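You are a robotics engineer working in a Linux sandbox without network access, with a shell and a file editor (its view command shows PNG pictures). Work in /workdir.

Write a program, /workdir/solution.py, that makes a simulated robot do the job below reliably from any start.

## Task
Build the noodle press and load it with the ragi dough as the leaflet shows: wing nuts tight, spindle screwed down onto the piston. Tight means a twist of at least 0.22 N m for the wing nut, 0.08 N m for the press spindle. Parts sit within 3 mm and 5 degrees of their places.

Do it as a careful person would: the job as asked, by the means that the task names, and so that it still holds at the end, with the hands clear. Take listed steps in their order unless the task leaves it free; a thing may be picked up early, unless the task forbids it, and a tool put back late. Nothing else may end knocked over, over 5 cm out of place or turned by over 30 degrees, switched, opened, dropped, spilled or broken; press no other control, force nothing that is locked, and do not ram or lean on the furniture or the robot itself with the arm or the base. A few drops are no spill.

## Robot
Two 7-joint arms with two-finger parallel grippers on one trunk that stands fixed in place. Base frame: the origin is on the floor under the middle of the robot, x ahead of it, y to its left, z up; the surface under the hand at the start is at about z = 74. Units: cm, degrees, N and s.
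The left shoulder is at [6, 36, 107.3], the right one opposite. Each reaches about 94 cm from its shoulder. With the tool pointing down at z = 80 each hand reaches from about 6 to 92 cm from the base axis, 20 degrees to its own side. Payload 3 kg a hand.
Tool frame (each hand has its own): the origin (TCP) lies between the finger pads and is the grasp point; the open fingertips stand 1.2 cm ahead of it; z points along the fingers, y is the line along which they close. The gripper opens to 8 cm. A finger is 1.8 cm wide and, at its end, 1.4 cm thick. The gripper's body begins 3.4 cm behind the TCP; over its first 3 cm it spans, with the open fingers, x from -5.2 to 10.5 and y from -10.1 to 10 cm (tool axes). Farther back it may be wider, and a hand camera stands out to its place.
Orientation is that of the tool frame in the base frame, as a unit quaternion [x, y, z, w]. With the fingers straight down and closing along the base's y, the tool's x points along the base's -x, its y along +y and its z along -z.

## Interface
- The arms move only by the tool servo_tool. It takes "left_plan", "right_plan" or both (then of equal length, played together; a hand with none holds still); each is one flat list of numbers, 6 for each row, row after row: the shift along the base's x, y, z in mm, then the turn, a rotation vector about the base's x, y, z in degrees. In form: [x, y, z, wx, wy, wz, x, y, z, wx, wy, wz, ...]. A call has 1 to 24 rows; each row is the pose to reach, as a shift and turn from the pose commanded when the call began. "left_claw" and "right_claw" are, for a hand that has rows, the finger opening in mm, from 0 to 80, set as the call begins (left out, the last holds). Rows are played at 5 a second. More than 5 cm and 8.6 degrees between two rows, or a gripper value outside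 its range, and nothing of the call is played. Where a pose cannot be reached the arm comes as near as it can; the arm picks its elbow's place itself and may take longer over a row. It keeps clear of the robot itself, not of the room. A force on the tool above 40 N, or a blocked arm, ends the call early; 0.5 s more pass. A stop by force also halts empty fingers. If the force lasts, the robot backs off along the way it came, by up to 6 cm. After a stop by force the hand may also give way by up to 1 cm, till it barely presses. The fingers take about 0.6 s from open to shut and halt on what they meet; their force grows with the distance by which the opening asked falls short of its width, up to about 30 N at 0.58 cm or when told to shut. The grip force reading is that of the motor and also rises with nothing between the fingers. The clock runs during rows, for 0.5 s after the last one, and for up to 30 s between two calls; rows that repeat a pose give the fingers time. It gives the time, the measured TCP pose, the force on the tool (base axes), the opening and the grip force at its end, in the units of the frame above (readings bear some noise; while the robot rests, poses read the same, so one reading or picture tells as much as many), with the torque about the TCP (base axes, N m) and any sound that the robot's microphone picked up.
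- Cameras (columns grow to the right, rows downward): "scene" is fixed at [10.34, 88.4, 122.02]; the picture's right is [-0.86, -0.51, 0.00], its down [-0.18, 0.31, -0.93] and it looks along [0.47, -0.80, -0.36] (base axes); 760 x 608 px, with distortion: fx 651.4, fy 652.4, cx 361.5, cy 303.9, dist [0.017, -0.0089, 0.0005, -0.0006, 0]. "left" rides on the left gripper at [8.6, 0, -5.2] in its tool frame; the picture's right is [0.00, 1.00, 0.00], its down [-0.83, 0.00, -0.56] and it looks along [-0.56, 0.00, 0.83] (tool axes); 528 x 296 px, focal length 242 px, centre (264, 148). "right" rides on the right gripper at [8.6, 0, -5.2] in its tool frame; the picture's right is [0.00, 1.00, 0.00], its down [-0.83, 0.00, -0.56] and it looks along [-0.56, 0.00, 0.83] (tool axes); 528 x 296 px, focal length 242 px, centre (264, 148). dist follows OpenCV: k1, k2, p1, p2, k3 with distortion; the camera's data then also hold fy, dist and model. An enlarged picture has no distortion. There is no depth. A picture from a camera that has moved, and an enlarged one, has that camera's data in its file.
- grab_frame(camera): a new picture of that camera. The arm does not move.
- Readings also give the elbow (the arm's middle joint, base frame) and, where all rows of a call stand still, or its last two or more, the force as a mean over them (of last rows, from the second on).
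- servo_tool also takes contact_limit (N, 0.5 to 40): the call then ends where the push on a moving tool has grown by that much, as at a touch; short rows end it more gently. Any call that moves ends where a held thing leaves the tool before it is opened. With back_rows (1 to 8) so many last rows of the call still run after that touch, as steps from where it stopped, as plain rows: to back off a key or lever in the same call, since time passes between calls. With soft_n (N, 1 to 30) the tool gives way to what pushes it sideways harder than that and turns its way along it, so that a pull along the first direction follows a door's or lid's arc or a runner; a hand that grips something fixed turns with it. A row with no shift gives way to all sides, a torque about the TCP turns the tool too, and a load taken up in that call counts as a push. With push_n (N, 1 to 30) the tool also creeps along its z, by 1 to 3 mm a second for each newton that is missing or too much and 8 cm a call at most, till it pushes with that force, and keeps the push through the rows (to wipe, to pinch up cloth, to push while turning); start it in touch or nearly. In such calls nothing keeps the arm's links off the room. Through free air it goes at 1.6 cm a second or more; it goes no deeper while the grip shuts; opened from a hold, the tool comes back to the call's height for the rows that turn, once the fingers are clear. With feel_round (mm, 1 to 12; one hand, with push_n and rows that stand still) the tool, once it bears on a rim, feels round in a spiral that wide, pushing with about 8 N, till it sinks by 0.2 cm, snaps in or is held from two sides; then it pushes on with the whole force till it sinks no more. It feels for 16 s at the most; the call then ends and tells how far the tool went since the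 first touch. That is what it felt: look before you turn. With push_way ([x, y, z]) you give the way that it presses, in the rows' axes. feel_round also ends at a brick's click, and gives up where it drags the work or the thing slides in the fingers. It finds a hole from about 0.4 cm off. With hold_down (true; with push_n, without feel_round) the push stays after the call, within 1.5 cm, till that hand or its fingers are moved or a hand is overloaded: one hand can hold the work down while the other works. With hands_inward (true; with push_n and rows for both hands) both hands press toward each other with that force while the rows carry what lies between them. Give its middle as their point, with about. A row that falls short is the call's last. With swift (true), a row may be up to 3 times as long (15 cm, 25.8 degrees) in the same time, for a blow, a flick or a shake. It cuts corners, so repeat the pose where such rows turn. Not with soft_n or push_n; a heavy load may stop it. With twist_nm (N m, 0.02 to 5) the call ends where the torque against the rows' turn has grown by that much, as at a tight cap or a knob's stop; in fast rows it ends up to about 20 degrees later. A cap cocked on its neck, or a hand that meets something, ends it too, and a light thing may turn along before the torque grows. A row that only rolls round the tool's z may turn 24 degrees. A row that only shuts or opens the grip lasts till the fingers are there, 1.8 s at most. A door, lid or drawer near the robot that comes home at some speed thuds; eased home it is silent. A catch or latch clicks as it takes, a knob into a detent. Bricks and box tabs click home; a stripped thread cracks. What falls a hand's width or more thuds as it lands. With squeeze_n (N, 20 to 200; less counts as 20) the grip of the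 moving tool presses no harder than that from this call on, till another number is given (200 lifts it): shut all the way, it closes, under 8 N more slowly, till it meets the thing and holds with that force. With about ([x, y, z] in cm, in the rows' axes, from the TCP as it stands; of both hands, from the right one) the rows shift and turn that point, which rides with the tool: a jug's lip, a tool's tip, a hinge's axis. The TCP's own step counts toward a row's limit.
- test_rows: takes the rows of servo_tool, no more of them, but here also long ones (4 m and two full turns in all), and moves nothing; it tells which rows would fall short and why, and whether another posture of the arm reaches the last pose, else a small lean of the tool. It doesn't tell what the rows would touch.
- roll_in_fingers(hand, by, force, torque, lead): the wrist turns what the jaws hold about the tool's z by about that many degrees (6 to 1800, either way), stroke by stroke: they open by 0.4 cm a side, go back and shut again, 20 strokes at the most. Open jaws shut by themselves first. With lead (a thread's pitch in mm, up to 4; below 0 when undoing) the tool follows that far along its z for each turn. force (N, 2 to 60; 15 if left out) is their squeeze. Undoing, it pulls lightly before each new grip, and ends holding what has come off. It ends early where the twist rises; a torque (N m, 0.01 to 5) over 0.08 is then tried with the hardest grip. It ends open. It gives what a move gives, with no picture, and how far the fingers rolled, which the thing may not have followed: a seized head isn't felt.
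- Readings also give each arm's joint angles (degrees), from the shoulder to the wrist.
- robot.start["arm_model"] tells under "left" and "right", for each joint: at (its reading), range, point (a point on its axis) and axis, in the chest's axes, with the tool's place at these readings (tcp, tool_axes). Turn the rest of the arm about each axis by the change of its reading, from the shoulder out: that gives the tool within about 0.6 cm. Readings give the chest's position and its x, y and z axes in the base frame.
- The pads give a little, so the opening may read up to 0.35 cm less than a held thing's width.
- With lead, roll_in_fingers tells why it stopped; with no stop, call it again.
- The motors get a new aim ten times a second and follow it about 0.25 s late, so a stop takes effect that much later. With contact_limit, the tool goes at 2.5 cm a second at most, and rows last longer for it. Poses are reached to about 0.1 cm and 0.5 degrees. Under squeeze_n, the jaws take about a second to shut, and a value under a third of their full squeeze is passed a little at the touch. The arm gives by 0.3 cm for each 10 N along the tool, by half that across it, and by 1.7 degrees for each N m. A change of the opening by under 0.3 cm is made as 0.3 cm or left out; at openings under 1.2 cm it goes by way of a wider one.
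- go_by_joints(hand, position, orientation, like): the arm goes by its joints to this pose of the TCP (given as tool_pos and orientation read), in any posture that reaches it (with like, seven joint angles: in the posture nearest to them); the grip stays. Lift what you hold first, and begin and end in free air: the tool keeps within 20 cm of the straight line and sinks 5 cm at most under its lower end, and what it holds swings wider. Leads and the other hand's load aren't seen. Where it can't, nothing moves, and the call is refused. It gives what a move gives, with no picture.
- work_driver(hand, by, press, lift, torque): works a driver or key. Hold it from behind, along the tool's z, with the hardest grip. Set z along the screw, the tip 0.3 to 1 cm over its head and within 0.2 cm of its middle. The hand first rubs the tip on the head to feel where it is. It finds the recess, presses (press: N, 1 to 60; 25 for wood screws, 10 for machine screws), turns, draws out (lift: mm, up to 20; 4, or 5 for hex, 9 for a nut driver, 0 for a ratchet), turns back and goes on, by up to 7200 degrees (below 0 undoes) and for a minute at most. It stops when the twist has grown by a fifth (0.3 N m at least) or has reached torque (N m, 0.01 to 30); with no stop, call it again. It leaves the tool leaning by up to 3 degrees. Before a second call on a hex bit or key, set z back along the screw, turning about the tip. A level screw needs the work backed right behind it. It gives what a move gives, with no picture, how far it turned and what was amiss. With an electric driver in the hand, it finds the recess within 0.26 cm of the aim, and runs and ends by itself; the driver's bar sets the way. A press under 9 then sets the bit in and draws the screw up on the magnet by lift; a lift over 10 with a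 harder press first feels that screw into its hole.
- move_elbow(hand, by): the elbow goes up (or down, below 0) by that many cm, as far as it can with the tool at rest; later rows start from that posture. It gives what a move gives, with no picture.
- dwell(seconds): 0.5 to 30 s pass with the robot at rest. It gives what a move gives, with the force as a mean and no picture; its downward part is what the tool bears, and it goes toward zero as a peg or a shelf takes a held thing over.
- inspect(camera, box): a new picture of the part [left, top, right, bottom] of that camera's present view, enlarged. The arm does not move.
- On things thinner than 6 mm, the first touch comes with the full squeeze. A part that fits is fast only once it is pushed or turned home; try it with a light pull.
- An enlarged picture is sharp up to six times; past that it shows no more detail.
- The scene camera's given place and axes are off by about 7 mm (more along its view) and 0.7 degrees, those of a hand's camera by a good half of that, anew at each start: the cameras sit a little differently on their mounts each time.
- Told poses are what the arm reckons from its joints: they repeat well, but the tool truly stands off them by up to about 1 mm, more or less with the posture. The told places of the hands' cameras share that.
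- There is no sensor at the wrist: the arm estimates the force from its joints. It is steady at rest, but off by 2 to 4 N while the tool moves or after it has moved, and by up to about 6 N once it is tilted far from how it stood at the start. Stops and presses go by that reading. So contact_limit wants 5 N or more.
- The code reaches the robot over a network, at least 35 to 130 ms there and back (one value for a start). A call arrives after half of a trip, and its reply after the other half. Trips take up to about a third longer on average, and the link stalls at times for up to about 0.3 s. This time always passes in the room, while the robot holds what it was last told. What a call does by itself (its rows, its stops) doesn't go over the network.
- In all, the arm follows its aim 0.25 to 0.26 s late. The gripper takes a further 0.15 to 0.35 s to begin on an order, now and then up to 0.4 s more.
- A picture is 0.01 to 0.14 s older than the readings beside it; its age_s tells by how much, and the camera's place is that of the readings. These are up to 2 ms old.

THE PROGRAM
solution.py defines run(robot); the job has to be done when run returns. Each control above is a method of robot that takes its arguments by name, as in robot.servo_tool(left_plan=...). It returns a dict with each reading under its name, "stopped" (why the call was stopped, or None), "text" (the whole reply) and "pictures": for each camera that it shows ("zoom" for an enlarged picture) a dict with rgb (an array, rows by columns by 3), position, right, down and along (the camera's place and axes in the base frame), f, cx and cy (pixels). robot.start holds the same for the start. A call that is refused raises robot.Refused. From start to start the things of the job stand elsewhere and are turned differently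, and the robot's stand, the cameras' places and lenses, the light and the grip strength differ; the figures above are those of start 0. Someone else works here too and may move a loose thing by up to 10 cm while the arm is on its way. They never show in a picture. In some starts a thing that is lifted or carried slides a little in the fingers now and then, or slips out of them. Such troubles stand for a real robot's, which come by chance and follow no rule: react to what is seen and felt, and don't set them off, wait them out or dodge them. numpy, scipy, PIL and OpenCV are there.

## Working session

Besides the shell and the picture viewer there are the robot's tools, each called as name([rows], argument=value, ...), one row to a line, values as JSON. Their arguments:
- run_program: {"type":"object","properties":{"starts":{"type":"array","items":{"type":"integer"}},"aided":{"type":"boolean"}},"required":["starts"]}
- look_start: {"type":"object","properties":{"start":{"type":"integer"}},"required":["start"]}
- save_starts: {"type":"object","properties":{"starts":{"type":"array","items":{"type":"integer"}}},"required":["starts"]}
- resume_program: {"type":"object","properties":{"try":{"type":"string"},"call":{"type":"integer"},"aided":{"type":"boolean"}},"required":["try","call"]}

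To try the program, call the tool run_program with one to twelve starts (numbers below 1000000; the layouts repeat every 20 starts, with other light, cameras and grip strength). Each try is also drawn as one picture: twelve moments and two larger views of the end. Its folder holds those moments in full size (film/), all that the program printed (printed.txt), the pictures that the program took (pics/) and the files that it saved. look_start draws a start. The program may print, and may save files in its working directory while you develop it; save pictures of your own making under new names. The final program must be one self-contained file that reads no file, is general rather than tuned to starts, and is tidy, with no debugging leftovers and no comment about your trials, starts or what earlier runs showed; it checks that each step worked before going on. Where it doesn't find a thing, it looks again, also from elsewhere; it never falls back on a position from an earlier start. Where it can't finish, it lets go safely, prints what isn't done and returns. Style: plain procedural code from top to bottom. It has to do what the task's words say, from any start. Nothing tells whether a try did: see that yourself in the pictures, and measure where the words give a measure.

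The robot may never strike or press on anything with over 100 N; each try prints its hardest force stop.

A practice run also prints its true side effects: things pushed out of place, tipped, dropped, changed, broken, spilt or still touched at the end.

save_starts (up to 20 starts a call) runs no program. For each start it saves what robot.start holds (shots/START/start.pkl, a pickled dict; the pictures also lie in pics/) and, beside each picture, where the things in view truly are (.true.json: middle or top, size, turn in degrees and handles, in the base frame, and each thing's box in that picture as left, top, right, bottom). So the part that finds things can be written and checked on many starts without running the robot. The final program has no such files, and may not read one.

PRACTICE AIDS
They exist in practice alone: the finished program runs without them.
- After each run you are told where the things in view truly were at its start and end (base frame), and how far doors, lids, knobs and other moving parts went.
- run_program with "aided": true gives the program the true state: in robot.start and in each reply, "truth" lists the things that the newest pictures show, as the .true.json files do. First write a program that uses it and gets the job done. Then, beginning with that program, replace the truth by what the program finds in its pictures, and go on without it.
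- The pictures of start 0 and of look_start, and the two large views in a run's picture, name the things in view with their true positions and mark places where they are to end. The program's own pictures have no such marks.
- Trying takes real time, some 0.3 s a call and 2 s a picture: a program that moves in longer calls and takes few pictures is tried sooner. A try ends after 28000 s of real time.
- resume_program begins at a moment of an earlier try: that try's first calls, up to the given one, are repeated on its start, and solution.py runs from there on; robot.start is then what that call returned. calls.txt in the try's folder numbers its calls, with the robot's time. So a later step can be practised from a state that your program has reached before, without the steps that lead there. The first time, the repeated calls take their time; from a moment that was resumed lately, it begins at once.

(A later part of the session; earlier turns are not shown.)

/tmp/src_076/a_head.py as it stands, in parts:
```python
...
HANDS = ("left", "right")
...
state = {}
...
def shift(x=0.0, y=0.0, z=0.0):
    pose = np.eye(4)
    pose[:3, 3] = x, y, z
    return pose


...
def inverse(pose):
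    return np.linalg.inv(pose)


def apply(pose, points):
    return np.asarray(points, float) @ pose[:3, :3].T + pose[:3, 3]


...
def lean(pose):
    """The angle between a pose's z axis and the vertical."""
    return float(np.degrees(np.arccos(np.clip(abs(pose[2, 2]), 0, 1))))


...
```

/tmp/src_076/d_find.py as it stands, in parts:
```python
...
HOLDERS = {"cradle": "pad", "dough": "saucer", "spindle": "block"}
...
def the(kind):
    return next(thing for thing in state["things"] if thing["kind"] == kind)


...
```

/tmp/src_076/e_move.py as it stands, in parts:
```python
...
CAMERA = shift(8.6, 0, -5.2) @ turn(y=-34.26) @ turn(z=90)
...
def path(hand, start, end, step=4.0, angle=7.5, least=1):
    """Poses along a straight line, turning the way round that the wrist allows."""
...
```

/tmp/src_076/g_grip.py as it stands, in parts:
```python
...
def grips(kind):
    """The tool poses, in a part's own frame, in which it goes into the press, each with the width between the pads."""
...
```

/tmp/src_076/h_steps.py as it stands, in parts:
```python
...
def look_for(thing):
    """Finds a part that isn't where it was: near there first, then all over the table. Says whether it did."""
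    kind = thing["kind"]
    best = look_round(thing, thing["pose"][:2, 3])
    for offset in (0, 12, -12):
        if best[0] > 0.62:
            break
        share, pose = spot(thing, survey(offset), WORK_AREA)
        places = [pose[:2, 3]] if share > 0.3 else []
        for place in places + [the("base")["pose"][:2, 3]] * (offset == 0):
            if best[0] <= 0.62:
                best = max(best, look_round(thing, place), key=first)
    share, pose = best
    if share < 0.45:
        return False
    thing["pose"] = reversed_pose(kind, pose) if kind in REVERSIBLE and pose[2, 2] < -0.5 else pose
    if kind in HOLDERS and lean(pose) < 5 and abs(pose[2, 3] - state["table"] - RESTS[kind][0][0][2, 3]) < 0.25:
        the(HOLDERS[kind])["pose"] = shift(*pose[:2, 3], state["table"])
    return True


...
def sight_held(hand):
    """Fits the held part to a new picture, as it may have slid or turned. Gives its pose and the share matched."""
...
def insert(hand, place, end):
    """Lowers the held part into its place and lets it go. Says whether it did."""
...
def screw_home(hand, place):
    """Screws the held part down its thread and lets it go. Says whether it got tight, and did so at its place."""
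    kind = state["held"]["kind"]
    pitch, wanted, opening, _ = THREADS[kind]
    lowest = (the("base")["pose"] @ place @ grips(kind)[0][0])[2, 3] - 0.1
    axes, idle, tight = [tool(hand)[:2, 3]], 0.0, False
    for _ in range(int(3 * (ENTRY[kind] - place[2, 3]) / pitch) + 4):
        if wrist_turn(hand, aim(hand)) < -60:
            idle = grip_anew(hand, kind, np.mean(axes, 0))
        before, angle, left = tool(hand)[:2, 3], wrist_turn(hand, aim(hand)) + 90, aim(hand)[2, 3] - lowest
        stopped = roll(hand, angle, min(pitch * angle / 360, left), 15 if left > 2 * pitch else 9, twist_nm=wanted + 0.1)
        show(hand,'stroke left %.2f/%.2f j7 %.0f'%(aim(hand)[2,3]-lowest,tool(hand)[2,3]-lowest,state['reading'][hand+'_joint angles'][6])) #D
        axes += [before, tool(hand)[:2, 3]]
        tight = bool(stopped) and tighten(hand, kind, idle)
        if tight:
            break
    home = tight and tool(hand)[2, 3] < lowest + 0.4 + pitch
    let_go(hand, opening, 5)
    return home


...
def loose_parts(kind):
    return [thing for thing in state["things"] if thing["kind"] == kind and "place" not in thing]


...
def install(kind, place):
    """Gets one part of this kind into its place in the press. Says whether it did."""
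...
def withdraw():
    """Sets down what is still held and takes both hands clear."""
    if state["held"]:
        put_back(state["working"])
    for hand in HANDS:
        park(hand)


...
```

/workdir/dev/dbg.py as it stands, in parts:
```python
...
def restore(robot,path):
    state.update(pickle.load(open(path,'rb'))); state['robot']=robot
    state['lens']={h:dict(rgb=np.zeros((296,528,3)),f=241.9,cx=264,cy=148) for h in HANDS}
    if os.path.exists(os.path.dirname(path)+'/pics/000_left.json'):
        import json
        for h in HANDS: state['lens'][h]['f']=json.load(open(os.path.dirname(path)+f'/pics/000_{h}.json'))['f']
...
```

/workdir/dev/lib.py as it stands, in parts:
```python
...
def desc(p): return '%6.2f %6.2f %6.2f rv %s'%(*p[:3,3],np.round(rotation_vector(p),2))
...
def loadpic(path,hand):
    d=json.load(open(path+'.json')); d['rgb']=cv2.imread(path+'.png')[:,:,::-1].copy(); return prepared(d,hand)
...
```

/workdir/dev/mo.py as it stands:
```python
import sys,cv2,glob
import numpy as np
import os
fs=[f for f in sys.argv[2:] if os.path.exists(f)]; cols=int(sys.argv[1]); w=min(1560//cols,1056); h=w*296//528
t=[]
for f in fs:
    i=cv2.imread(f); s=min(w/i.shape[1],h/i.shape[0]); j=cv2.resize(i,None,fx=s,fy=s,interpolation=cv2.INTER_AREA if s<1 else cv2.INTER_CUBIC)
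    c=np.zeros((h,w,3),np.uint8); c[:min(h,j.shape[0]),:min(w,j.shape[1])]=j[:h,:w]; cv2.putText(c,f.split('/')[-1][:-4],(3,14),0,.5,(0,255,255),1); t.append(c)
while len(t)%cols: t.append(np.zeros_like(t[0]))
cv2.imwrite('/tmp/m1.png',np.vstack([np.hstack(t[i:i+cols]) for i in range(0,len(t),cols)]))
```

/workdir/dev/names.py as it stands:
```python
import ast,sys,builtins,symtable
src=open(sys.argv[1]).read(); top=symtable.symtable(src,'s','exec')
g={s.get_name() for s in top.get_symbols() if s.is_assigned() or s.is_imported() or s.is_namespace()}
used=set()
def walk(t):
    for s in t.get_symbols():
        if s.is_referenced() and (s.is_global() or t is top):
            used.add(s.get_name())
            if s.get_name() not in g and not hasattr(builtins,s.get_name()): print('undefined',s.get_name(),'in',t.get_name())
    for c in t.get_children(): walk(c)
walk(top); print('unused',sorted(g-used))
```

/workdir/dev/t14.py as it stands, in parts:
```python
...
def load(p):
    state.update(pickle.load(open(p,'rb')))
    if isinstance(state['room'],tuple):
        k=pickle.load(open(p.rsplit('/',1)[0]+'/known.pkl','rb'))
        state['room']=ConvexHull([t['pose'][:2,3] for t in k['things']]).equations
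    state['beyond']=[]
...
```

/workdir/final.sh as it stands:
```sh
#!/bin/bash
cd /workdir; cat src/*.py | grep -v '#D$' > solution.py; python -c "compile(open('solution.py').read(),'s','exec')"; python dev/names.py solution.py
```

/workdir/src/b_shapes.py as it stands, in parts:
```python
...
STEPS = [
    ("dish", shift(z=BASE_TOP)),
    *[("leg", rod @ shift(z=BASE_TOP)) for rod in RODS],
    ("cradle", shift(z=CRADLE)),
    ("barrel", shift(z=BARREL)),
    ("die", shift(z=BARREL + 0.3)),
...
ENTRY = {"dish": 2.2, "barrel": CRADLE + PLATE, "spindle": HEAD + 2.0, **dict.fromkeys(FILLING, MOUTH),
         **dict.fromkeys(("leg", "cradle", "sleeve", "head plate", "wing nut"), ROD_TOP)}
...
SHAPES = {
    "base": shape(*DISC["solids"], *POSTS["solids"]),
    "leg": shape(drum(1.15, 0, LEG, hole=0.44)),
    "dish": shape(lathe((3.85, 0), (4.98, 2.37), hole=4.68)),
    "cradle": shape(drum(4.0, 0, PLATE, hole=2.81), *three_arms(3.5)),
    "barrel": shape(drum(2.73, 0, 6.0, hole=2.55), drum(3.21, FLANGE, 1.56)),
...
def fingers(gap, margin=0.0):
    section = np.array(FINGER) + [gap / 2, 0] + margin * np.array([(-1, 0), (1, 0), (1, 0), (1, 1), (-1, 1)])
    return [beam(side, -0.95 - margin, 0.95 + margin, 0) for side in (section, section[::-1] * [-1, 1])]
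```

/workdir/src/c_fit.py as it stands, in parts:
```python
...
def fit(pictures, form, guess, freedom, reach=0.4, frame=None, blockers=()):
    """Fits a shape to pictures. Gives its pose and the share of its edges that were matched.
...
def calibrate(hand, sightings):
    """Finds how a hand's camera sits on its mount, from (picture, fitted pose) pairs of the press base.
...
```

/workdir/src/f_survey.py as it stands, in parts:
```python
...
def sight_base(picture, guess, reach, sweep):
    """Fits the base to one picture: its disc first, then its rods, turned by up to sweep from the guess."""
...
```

View /tmp/m1.png

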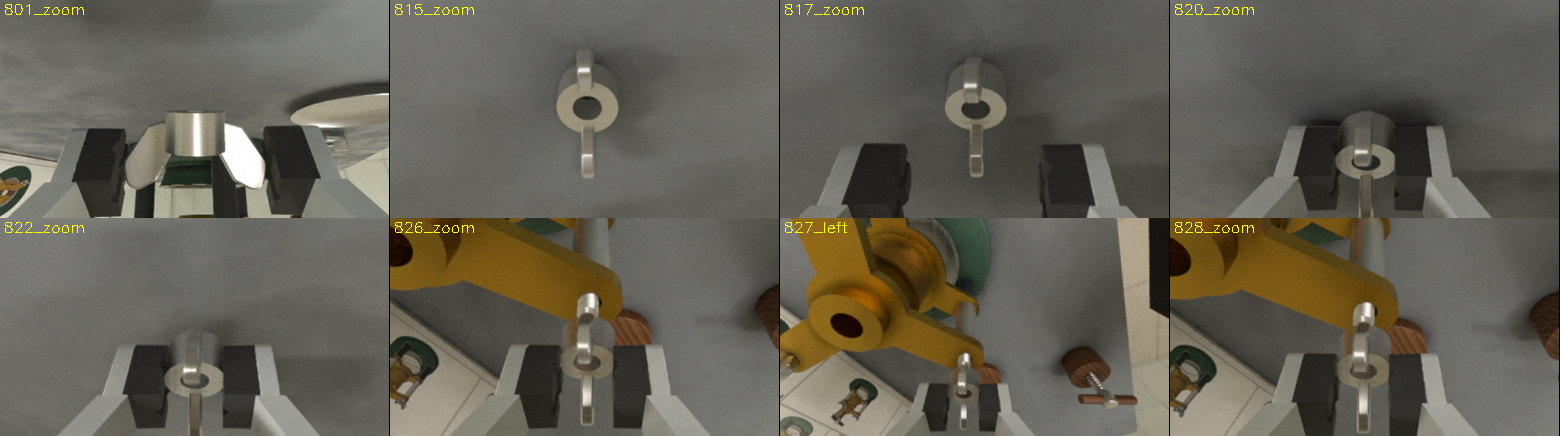

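```bash
cd /workdir && cat > dev/t41.py <<'E'
exec(open('dev/t14.py').read().split("if __name__")[0])
def overlay(*a,**k): pass
def true_error(*a): return ''
def trace(*a): pass
state['things']=[{'kind':'block','pose':shift(0,0,0)}]
for n in (820,822,826,828):
    pic=loadpic(f'runs/078_start206/pics/{n}_zoom','left'); frame=pic['told']@inverse(CAMERA)
    pic['blockers']=[({"solids": fingers(1.64, 0.15), "middle": np.zeros(3), "radius": 9}, frame)]
    tool=lambda h: frame; gap=lambda h:1.64; close_up=lambda *a:pic
    state['held']={'kind':'wing nut'}; g0=inverse(grips('wing nut')[0][0]); state['grip']=g0
    pose,share=sight_held('left'); print(n,desc(inverse(frame)@pose@inverse(g0)),share)
E
python dev/t41.py; python - <<'E'
import json,glob,re,numpy as np
exec(open('/workdir/dev/lib.py').read())
fs=sorted(glob.glob('/workdir/runs/078_start211/pics/*.json'),key=lambda f:int(re.findall(r'(\d+)_',f.split('/')[-1])[0]))
print(len(fs))
for f in fs:
    n=int(re.findall(r'(\d+)_',f.split('/')[-1])[0])
    if n>880 and n<1080:
        p=loadpic(f[:-5],'left'); fr=p['told']@inverse(CAMERA); print(f.split('/')[-1][:-5],fr[:3,3].round(1),'%.0f'%lean(fr),end=' | ')
E
```

```text
820  -0.00   0.10  -0.09 rv [ 0.2   0.21 -0.58] 0.23300970873786409
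822  -0.00   0.05  -0.12 rv [ 2.4  -1.12 -3.57] 0.35772357723577236
826   0.00   0.08   0.07 rv [-1.13  0.42 -0.88] 0.3515625
828   0.00   0.08   0.10 rv [-0.71  0.33 -1.09] 0.3225806451612903
252
939_zoom [81.7 26.4 83.9] 0 | 942_zoom [81.6 26.4 79.5] 0 | 949_zoom [ 69.8  26.5 100.8] 5 | 952_zoom [ 70.2  43.2 100.7] 5 | 955_zoom [62.5 35.  98.9] 3 | 960_zoom [76.  35.7 82.2] 12 | 962_zoom [76.1 35.7 77.7] 12 | 966_zoom [76.1 35.7 75.5] 13 | 968_zoom [76.1 35.7 78.6] 13 | 975_zoom [ 67.8  14.8 101.1] 5 | 978_zoom [ 71.2  31.  101.2] 4 | 981_zoom [62.1 24.4 99.3] 4 | 989_zoom [ 34.1   0.  111.9] 34 | 992_zoom [ 43.2  -0.  113.2] 21 | 995_zoom [ 48.6  -0.  114.5] 10 | 998_zoom [ 50.7   0.  116.2] 2 | 1003_zoom [ 50.7 -28.1 116.3] 3 | 1006_zoom [ 48.6 -28.1 114.6] 9 | 1009_zoom [ 43.2 -28.  113.2] 20 | 1012_zoom [ 34.1 -28.  112. ] 34 | 1017_zoom [ 34.1  56.1 112. ] 34 | 1022_zoom [ 43.2  56.1 113.3] 20 | 1025_zoom [ 48.6  56.1 114.6] 9 | 1028_zoom [ 50.7  56.1 116.3] 2 | 1033_zoom [ 50.8  28.2 116.3] 2 | 1036_zoom [ 48.7  28.1 114.7] 10 | 1039_zoom [ 43.3  28.2 113.3] 20 | 1042_zoom [ 34.2  28.2 112. ] 34 | 1048_zoom [ 61.   25.6 103.2] 22 | 1051_zoom [ 54.5  18.3 101.2] 4 | 1054_zoom [ 57.7  34.6 101.2] 4 | 1057_zoom [48.7 27.9 99.4] 4 | 1064_zoom [ 34.1  12.  112. ] 34 | 1067_zoom [ 43.1  12.  113.2] 21 | 1070_zoom [ 48.6  11.9 114.5] 10 | 1073_zoom [ 50.7  12.  116.3] 2 | 1078_zoom [ 50.8 -15.9 116.2] 2 | 
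```

```bash
cd /workdir && P=runs/078_start211/pics; python dev/mo.py 3 $P/939_zoom.png $P/942_zoom.png $P/949_zoom.png $P/955_zoom.png $P/960_zoom.png $P/962_zoom.png $P/966_zoom.png $P/968_zoom.png $P/975_zoom.png $P/978_zoom.png $P/981_zoom.png $P/1028_zoom.png; sed -n 865,925p runs/078_start211/calls.txt | awk '{printf "%s:%s:%s ",$1,$2,substr($4,1,3)}'
```

```text
865:1272.0:dwe 866:1272.8:ser 867:1273.9:dwe 868:1275.0:dwe 869:1276.1:dwe 870:1277.7:ser 871:1278.9:ser 872:1280.3:ser 873:1300.8:ser 874:1302.5:go_ 875:1302.6:tes 876:1302.6:tes 877:1305.8:ser 878:1307.4:ser 879:1307.5:ins 880:1310.2:ser 881:1310.3:ins 882:1312.0:ser 883:1313.8:ser 884:1316.0:ser 885:1317.4:ser 886:1320.6:ser 887:1321.6:ser 888:1321.7:ins 889:1325.5:ser 890:1326.5:ser 891:1326.6:ins 892:1329.0:ser 893:1330.0:ser 894:1330.1:ins 895:1333.9:tes 896:1334.0:tes 897:1336.8:ser 898:1338.3:ser 899:1338.4:ins 900:1341.1:ser 901:1341.2:ins 902:1343.5:ser 903:1344.5:ser 904:1346.1:ser 905:1346.2:ins 906:1347.4:ser 907:1347.5:ins 908:1350.8:ser 909:1352.0:ser 910:1353.4:ser 911:1354.6:ser 912:1359.8:ser 913:1360.8:ser 914:1360.9:ins 915:1364.7:ser 916:1365.7:ser 917:1365.8:ins 918:1368.2:ser 919:1369.2:ser 920:1369.3:ins 921:1388.3:ser 922:1391.4:go_ 923:1392.4:ser 924:1396.4:go_ 925:1399.5:ser 
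```

View /tmp/m1.png

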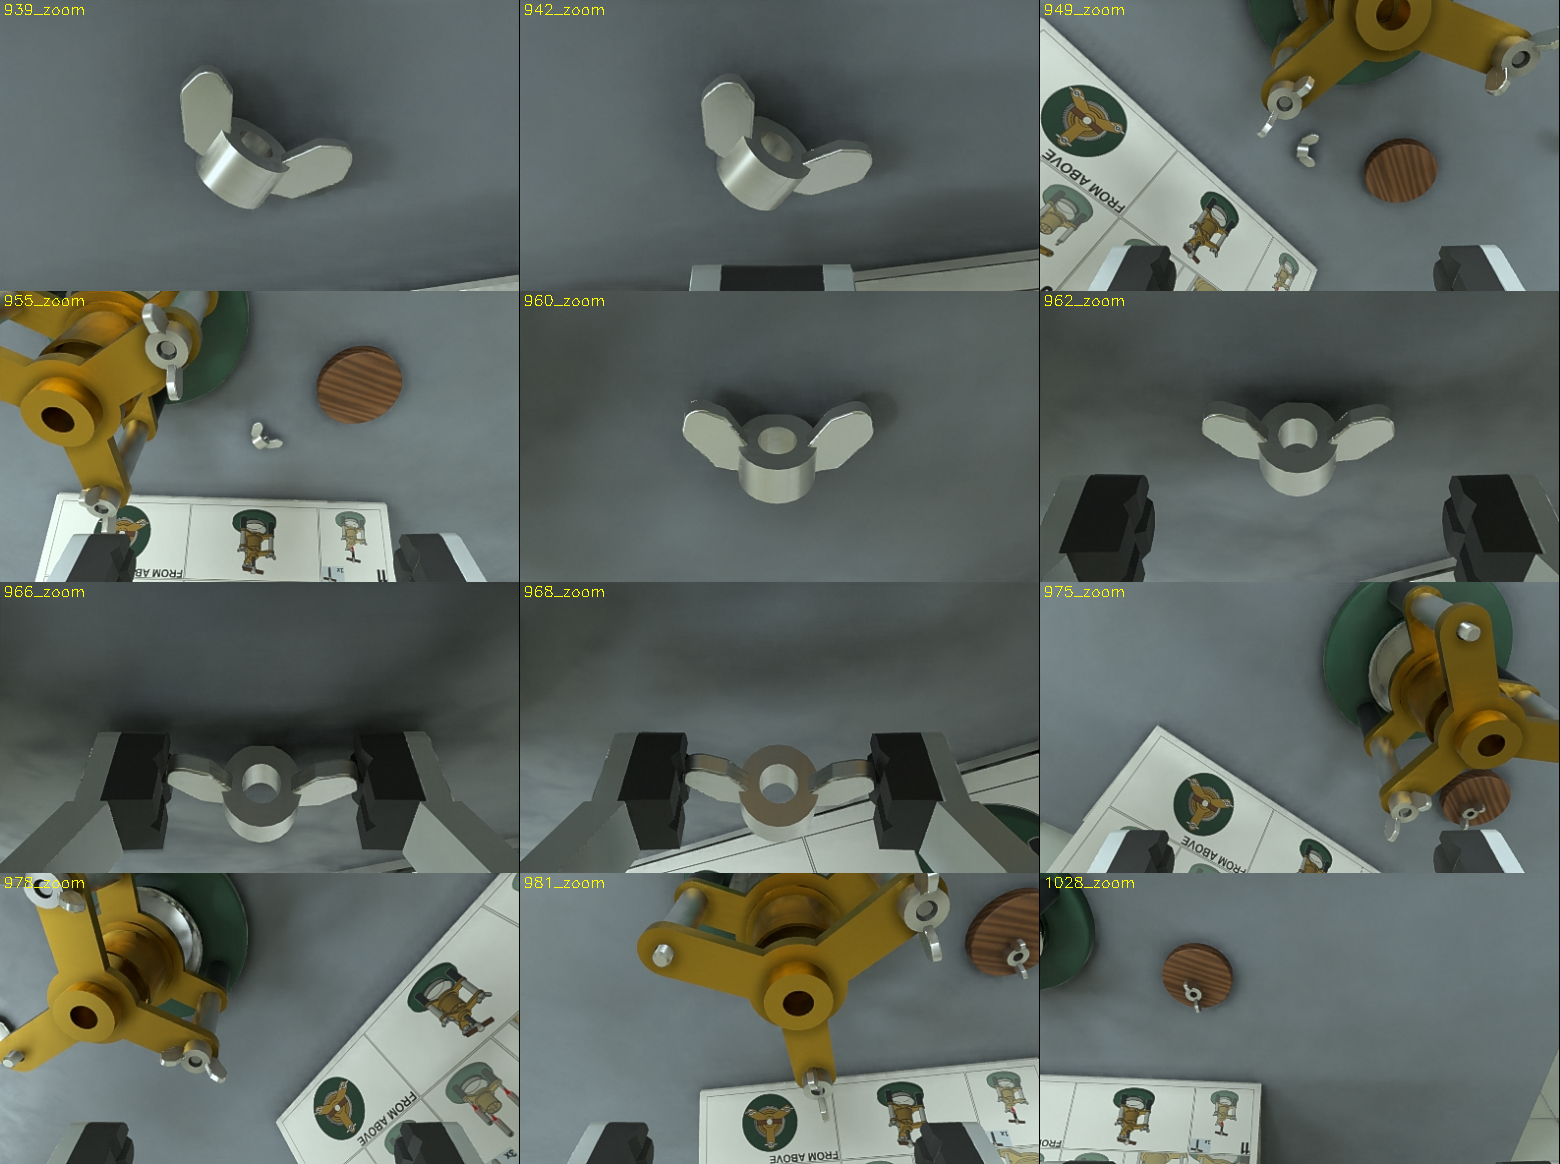

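```bash
cd /workdir && cat > dev/mounts.py <<'E'
import re
def pics_of(run_):
    return sorted((f[:-5] for f in glob.glob(f'/workdir/runs/{run_}/pics/*_zoom.json')),key=lambda f:int(re.findall(r'(\d+)_',f.split('/')[-1])[0]))
def mounts(run_,base):
    fs=pics_of(run_)[16:34]; state['mount']={h:np.eye(4) for h in HANDS}
    groups={'right':[],'left':[]}; hand='right'; last=None
    for f in fs:
        n=int(re.findall(r'(\d+)_',f.split('/')[-1])[0]); d=json.load(open(f+'.json'))
        p=loadpic(f,'left'); c=p['told']
        mid=base[:3,3]+[0,0,8.5]; loc=apply(inverse(c),mid)
        if np.hypot(*loc[:2])>3 or not 29<loc[2]<42: continue
        if last is not None and n-last>=5 and len(groups['right'])>=3 and hand=='right' and n-last>5: hand='left'
        last=n; groups[hand].append(f)
    for hand in ('right','left'):
        pictures=[loadpic(f,hand) for f in groups[hand]]
        for p in pictures: p['blockers']=[({"solids": fingers(8, 0.15), "middle": np.zeros(3), "radius": 9}, p['told']@inverse(CAMERA))]
        fits=[sight_base(p,base,1.8,60) for p in pictures]
        for _ in range(2):
            good=[(p,pose) for p,(pose,share) in zip(pictures,fits) if share>max(0.6,max(map(share_of,fits))-0.12)]
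            b=calibrate(hand,good)
            fits=[fit([p],SHAPES['base'],b,[0.3,0.3,0.3,0.2,0.2,1],0.3) for p in pictures]
        print(hand,[f.split('/')[-1][:-5] for f in groups[hand]],desc(state['mount'][hand]),desc(b),np.round([s for _,s in fits],2))
    return b
E
cat > dev/t41.py <<'E'
exec(open('dev/t14.py').read().split("if __name__")[0]); exec(open('dev/mounts.py').read())
def overlay(*a,**k): pass
def true_error(*a): return ''
def trace(*a): pass
mounts('078_start206',shift(46.5,19.6,74))
state['things']=[{'kind':'block','pose':shift(0,0,0)}]
g0=inverse(grips('wing nut')[0][0]); state['grip']=g0
for n in (820,822,826,828):
    pic=loadpic(f'runs/078_start206/pics/{n}_zoom','left'); frame=pic['told']@inverse(CAMERA)
    pic['blockers']=[({"solids": fingers(1.64, 0.15), "middle": np.zeros(3), "radius": 9}, frame)]
    tool=lambda h: frame; gap=lambda h:1.64; close_up=lambda *a:pic
    state['held']={'kind':'wing nut'}
    pose,share=sight_held('left'); print(n,desc(inverse(frame)@pose@inverse(g0)),share); state['grip']=inverse(frame)@pose
b=mounts('078_start211',shift(63,25,74)); m=state['mount']
load('runs/075_start191/s14.pkl'); state['mount']=m
for t in state['things']: print(t['kind'],desc(t['pose']),'place' in t)
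pickle.dump(dict(state),open('/tmp/s211.pkl','wb'))
E
python dev/t41.py
```

```text
right ['079', '083', '087', '090', '095', '099']  -0.16   0.19   0.86 rv [ 0.23 -0.01  0.5 ]  46.52  19.63  74.08 rv [ 0.01 -0.01  0.58] [0.85 0.85 0.84 0.84 0.84 0.8 ]
left ['108', '114', '118', '124', '128']   0.56   0.00   0.41 rv [-0.19  0.12 -0.17]  46.48  19.58  74.08 rv [0.01 0.02 0.08] [0.81 0.76 0.81 0.82 0.8 ]
820   0.00   0.03  -0.03 rv [ 0.8  -0.9   1.26] 0.8319327731092437
822   0.01   0.03  -0.04 rv [ 1.05 -0.99  1.21] 0.8487394957983193
826  -0.04   0.02   0.59 rv [ 0.95 -0.05 -0.05] 0.7384351679866188
828  -0.04   0.02   0.59 rv [ 0.36 -0.25  0.28] 0.841726618705036
right ['077', '081', '085', '089']  -0.18  -0.43   0.11 rv [ 0.02 -0.14 -0.08]  62.93  24.98  74.03 rv [ 0.01  0.   -0.07] [0.83 0.82 0.81 0.79]
left ['098', '102', '106', '111', '115', '118']  -0.14   0.00  -0.06 rv [ 0.1  -0.24 -0.01]  62.96  25.08  74.07 rv [ 0.02  0.02 -0.02] [0.89 0.81 0.86 0.88 0.85 0.87]
base  62.95  25.02  74.05 rv [ 0.    0.   -0.04] True
leaflet  86.87  29.86  74.01 rv [ 0.02 -0.01 -3.29] False
cradle  62.95  25.02  81.29 rv [ 0.    0.   -0.04] True
pad  70.54  44.21  74.00 rv [0. 0. 0.] False
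head plate  62.95  25.02  88.29 rv [ 0.    0.   -0.04] True
dish  62.95  25.02  75.79 rv [ 0.    0.   -0.04] True
spindle  48.71  54.28  74.65 rv [ -0.01   0.   125.33] False
block  48.71  54.28  74.00 rv [0. 0. 0.] False
barrel  62.95  25.02  80.94 rv [ 0.    0.   -0.04] True
dough  62.95  25.02  81.49 rv [ 0.    0.   -0.04] True
saucer  49.08   4.27  74.00 rv [0. 0. 0.] False
piston  62.95  25.02  84.54 rv [ 0.    0.   -0.04] True
die  62.95  25.02  81.24 rv [ 0.    0.   -0.04] True
leg  69.75  25.02  75.79 rv [ 0.    0.   -0.04] True
leg  59.55  19.14  75.79 rv [  -0.     -0.   -120.04] True
leg  59.56  30.92  75.79 rv [  0.     0.   119.96] True
sleeve  59.55  19.14  82.09 rv [  -0.     -0.   -120.04] True
sleeve  59.56  30.92  82.09 rv [  0.     0.   119.96] True
sleeve  69.75  25.02  82.09 rv [ 0.    0.   -0.04] True
wing nut  59.56  30.92  89.09 rv [  0.     0.   119.96] True
wing nut  69.75  25.02  89.09 rv [ 0.    0.   -0.04] True
wing nut  82.04  25.91  74.85 rv [  39.57 -102.45 -101.76] False
```

```bash
cd /workdir && python - <<'E'
import sys
sys.path.insert(0,'/workdir/dev'); from sub import *
sub('h_steps.py','''    lowest = (the("base")["pose"] @ place @ grips(kind)[0][0])[2, 3] - 0.1
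    axes, idle, tight = [tool(hand)[:2, 3]], 0.0, False
    for _ in range(int(3 * (ENTRY[kind] - place[2, 3]) / pitch) + 4):
''','''    lowest, length = (the("base")["pose"] @ place @ grips(kind)[0][0])[2, 3] - 0.1, ENTRY[kind] - place[2, 3]
    expected = max(lowest, tool(hand)[2, 3] - length)
    axes, idle, tight = [tool(hand)[:2, 3]], 0.0, False
    for _ in range(int(3 * length / pitch) + 4):
''')
sub('h_steps.py','''    home = tight and tool(hand)[2, 3] < lowest + 0.4 + pitch''','''    home = tight and tool(hand)[2, 3] < expected + 0.4 + pitch''')
sub('h_steps.py','''    """Finds a part that isn't where it was: near there first, then all over the table. Says whether it did."""
    kind = thing["kind"]
''','''    """Finds a part that isn't where it was: near there, all over the table, on other things. Says whether it did."""
    kind = thing["kind"]
    perches = [the(other)["pose"][:2, 3] for other in ("base", *HOLDERS.values())]
''')
sub('h_steps.py','''places + [the("base")["pose"][:2, 3]] * (offset == 0):''','''places + perches * (offset == 0):''')
E
cat > dev/x35.py <<'E'


def run(robot):
    restore(robot,'/tmp/s211.pkl'); state['reading']={**state['reading'],**robot.start}; state['aim']={}; state['working']='left'
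    import json
    for h in HANDS: state['lens'][h]['f']=json.load(open(f'/workdir/runs/078_start211/pics/000_{h}.json'))['f']
    nut=loose_parts('wing nut')[0]; nut['pose']=shift(*(np.array([74,14])-nut['pose'][:2,3]))@nut['pose']
    trace('found',look_for(nut))
    trace('RESULT',install(*STEPS[15]))
    withdraw()
E
./build.sh dev/x35.py; awk 'length>122' src/*.py | grep -v '#D$'
```

```text
(no output)
```

resume_program(try="078_start211", call=911)

```text
start 211: the program ran to its end; ended at 1823 s after 263 calls; force stops 0; side effects: none; picture: runs/079_start211/film.png
truly, at the start (base frame, cm): press base middle [63.0, 25.0, 82.0], turned -90.0 degrees; steel noodle dish middle [44.9, 20.7, 75.2], turned 39.0 degrees; barrel cradle middle [72.2, 43.9, 75.8], turned -99.0 degrees; head plate middle [74.3, 61.3, 75.0], turned 4.0 degrees; press barrel middle [62.9, -18.5, 77.0], turned -113.0 degrees; noodle die middle [60.0, -6.4, 74.6], turned 125.0 degrees; ragi dough middle [49.1, 4.3, 75.9], turned -96.0 degrees; brass piston middle [52.1, -4.8, 75.6], turned -78.0 degrees; black press leg middle [76.2, 21.2, 76.7], turned 104.0 degrees; steel press sleeve middle [47.2, -11.3, 77.1], turned -72.0 degrees; black press leg middle [64.8, 11.5, 76.7], turned -20.0 degrees; steel press sleeve middle [84.0, 1.1, 77.1], turned 145.0 degrees; black press leg middle [78.0, 14.8, 76.7], turned -84.0 degrees; steel press sleeve middle [73.5, -5.0, 77.1], turned -53.0 degrees; wing nut middle [81.3, 26.6, 74.9], turned -137.0 degrees; wing nut middle [70.2, 6.3, 74.9], turned -129.0 degrees
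truly, at the end (base frame, cm): press base middle [63.0, 25.0, 82.0], turned -90.0 degrees; steel noodle dish middle [63.0, 25.0, 77.0], turned -17.0 degrees; barrel cradle middle [64.7, 25.1, 81.7], turned -90.0 degrees; head plate middle [62.2, 26.5, 89.3], turned 30.0 degrees; press barrel middle [63.1, 25.1, 83.9], turned -55.0 degrees; brass piston middle [63.1, 25.0, 86.1], turned -17.0 degrees; black press leg middle [59.6, 19.2, 78.5], turned 101.0 degrees; steel press sleeve middle [69.8, 25.0, 85.2], turned -47.0 degrees; black press leg middle [69.8, 25.0, 78.5], turned -14.0 degrees; steel press sleeve middle [59.7, 30.9, 85.2], turned 139.0 degrees; black press leg middle [59.6, 30.9, 78.5], turned -51.0 degrees; steel press sleeve middle [59.6, 19.2, 85.2], turned -29.0 degrees; wing nut middle [59.6, 19.2, 90.2], turned 0.0 degrees; wing nut middle [69.8, 25.0, 90.2], turned -174.0 degrees; wing nut middle [59.6, 30.9, 90.1], turned -174.0 degrees; press spindle middle [48.7, 54.3, 79.0], turned -54.0 degrees
```

```bash
cd /workdir; grep -v "stroke\|tighten\|STOP" runs/079_start211/trace.txt | cut -c1-200
```

```text
[853 1369] spot find wing nut [85.73  9.97 74.88] lean 90 0.26
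[853 1369] spot find wing nut [69.57 18.35 75.08] lean 0 0.22
[853 1369] spot find wing nut [60.38 14.86 75.07] lean 0 0.15
[853 1369] spot find_leaning wing nut [67.82 27.22 86.21] lean 76 0.28
[853 1369] spot find_leaning wing nut [67.46 28.15 91.44] lean 73 0.27
[853 1369] spot find_leaning wing nut [68.39 26.33 90.98] lean 86 0.23
[913 1446] spot find wing nut [51.12  6.38 74.83] lean 89 0.28
[913 1446] spot find wing nut [68.54 32.76 75.13] lean 0 0.27
[913 1446] spot find wing nut [85.05 24.74 75.08] lean 0 0.17
[927 1481] spot find wing nut [60.24 34.26 75.1 ] lean 0 0.21
[927 1481] spot find_leaning wing nut [61.07 34.45 77.22] lean 20 0.28
[927 1481] spot find_leaning wing nut [57.73 30.29 89.44] lean 69 0.27
[927 1481] spot find_leaning wing nut [58.1  25.15 81.95] lean 14 0.26
[941 1522] spot find wing nut [60.27 34.54 75.05] lean 0 0.18
[941 1522] spot find wing nut [84.85 30.4  75.08] lean 0 0.14
[941 1522] spot find_leaning wing nut [71.81 44.04 76.48] lean 1 0.73
[941 1522] spot find_leaning wing nut [60.45 34.25 76.06] lean 35 0.30
[941 1522] spot find_leaning wing nut [66.58 30.8  91.95] lean 61 0.29
[941 1522] LOOKED wing nut True near [74.   14.   74.85] est [71.81 44.04 76.48] 1 []
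[941 1522] found True
[946 1547] sight wing nut  -0.10  -0.05   0.14 rv [ 0.01 -0.01  1.05] 0.89
[948 1549] sight wing nut  -0.16  -0.00   0.15 rv [-0.01 -0.02 -0.03] 0.87
[950 1553] gripped p [71.83 43.92 76.96] rv [-0.23 -0.92 15.63] F [1.5, 1.9, 1.3] Tz -0.02 gap 1.65 41.0
[951 1553] held wing nut   0.00   0.06  -0.04 rv [-0.28 -1.1   0.53] 0.90 gap 1.65 
[953 1554] held wing nut   0.00  -0.02   0.04 rv [ 0.47  0.5  -0.62] 0.94 gap 1.65 
[953 1554] way 5 5 5 5 13 15 15 15 15 20 20 20 17 17 17 16 16 15 16 16 16 14 14 18 19 19 19 20 20
[955 1562]    > servo_tool heard: thud
[970 1582] spot find wing nut [63.58 11.25 75.08] lean 0 0.69
[970 1582] spot find wing nut [64.76 12.03 74.87] lean 90 0.30
[970 1582] spot find wing nut [62.97 10.14 74.79] lean 89 0.29
[970 1582] spot find_leaning wing nut [63.61 11.26 75.  ] lean 8 0.70
[970 1582] spot find_leaning wing nut [60.46 25.86 92.23] lean 61 0.33
[970 1582] spot find_leaning wing nut [48.87  7.81 74.67] lean 90 0.32
[970 1582] LOOKED wing nut True near [60.42 11.19 75.39] est [63.61 11.26 75.  ] 8 []
[970 1582] relay wing nut left cost 0.09 lean 0 tool 29>26 width 1.8 [63.56 11.29 75.74] [64.47  5.02 75.84]
[975 1610] sight wing nut  -0.11  -0.11   0.02 rv [ 0.02 -0.07  0.51] 0.67
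[977 1613] sight wing nut   0.06  -0.00   0.04 rv [ 0.   -0.02  0.16] 0.68
[979 1617] gripped p [63.57 11.16 75.91] rv [  36.74    3.1  -132.52] F [0.0, 3.3, 3.7] Tz -0.04 gap 1.65 41.2
[980 1617] held wing nut   0.00   0.09   0.01 rv [ 0.67 -0.9  -0.11] 0.90 gap 1.65 
[982 1618] held wing nut   0.00  -0.02   0.08 rv [ 1.24 -1.07 -1.06] 0.88 gap 1.62 
[982 1618] way 5 5 5 5 5 8 8 8 8 5 5 5 5 5 5 5 5 5 5 5 5 5 5 5 5
[986 1626] held wing nut   0.00   0.15  -0.00 rv [ 0.26 -0.93  0.08] 0.88 gap 1.62 
[988 1630] put 0.10 p [64.61  4.88 75.93] rv [-9.34 26.01 40.67] F [2.4, 0.5, -1.5] Tz 0.09 gap 1.62 40.6
[995 1637] sight wing nut   0.16  -0.32   0.10 rv [-0.    0.01  0.31] 0.94
[997 1640] sight wing nut   0.13  -0.01   0.15 rv [0.02 0.03 0.04] 0.92
[999 1644] gripped p [64.32  5.18 75.5 ] rv [ 0.   -0.23 43.69] F [3.0, 1.2, 0.2] Tz 0.18 gap 1.65 41.1
[1000 1644] held wing nut   0.00   0.05  -0.03 rv [ 0.07 -0.96 -0.07] 0.94 gap 1.65 
[1002 1645] held wing nut   0.00   0.01  -0.02 rv [ 1.02 -0.27 -0.18] 0.90 gap 1.65 
[1002 1645] way 4 4 4 14 18 19 19 19 19 19
[1005 1650] held wing nut   0.00   0.03   0.01 rv [ 0.03 -0.32 -0.28] 0.94 gap 1.65 
[1007 1650] press  -0.02   0.09  -0.01 rv [-0.    0.01  0.36] 0.88
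[1008 1651] err [-0.05  0.04  0.39] [-0.07 -0.15  0.13]
[1010 1655] touch -0.07 p [59.68 19.13 91.36] rv [ 0.12  1.55 57.38] F [-0.3, 1.6, 7.6] Tz 0.19 gap 1.65 40.9
[1012 1659] turned -0.11 p [59.69 19.08 91.32] rv [ -1.57   1.09 -62.57] F [0.3, 1.1, 0.5] Tz 0.09 gap 1.65 40.8
[1013 1663] turned -0.17 p [59.6  19.1  91.26] rv [  2.84   0.89 177.45] F [2.8, 2.2, 0.3] Tz 0.04 gap 1.65 41.1
[1014 1665] pull 0.01 p [59.6  19.11 91.27] rv [  3.02   1.07 177.57] F [4.1, 1.6, -10.5] Tz 0.05 gap 1.65 40.9
[1105 1819] RESULT True
```

```bash
cd /workdir && ./final.sh; awk 'length>122' solution.py; rm -rf /tmp/src_080; cp -r src /tmp/src_080; cp solution.py /tmp/final_5.py; diff /tmp/final_4.py solution.py
```

```text
unused ['WING', 'filled', 'run']
1417c1417
<     """Finds a part that isn't where it was: near there first, then all over the table. Says whether it did."""
---
>     """Finds a part that isn't where it was: near there, all over the table, on other things. Says whether it did."""
1418a1419
>     perches = [the(other)["pose"][:2, 3] for other in ("base", *HOLDERS.values())]
1425c1426
<         for place in places + [the("base")["pose"][:2, 3]] * (offset == 0):
---
>         for place in places + perches * (offset == 0):
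1881c1882,1883
<     lowest = (the("base")["pose"] @ place @ grips(kind)[0][0])[2, 3] - 0.1
---
>     lowest, length = (the("base")["pose"] @ place @ grips(kind)[0][0])[2, 3] - 0.1, ENTRY[kind] - place[2, 3]
>     expected = max(lowest, tool(hand)[2, 3] - length)
1883c1885
<     for _ in range(int(3 * (ENTRY[kind] - place[2, 3]) / pitch) + 4):
---
>     for _ in range(int(3 * length / pitch) + 4):
1892c1894
<     home = tight and tool(hand)[2, 3] < lowest + 0.4 + pitch
---
>     home = tight and tool(hand)[2, 3] < expected + 0.4 + pitch
```

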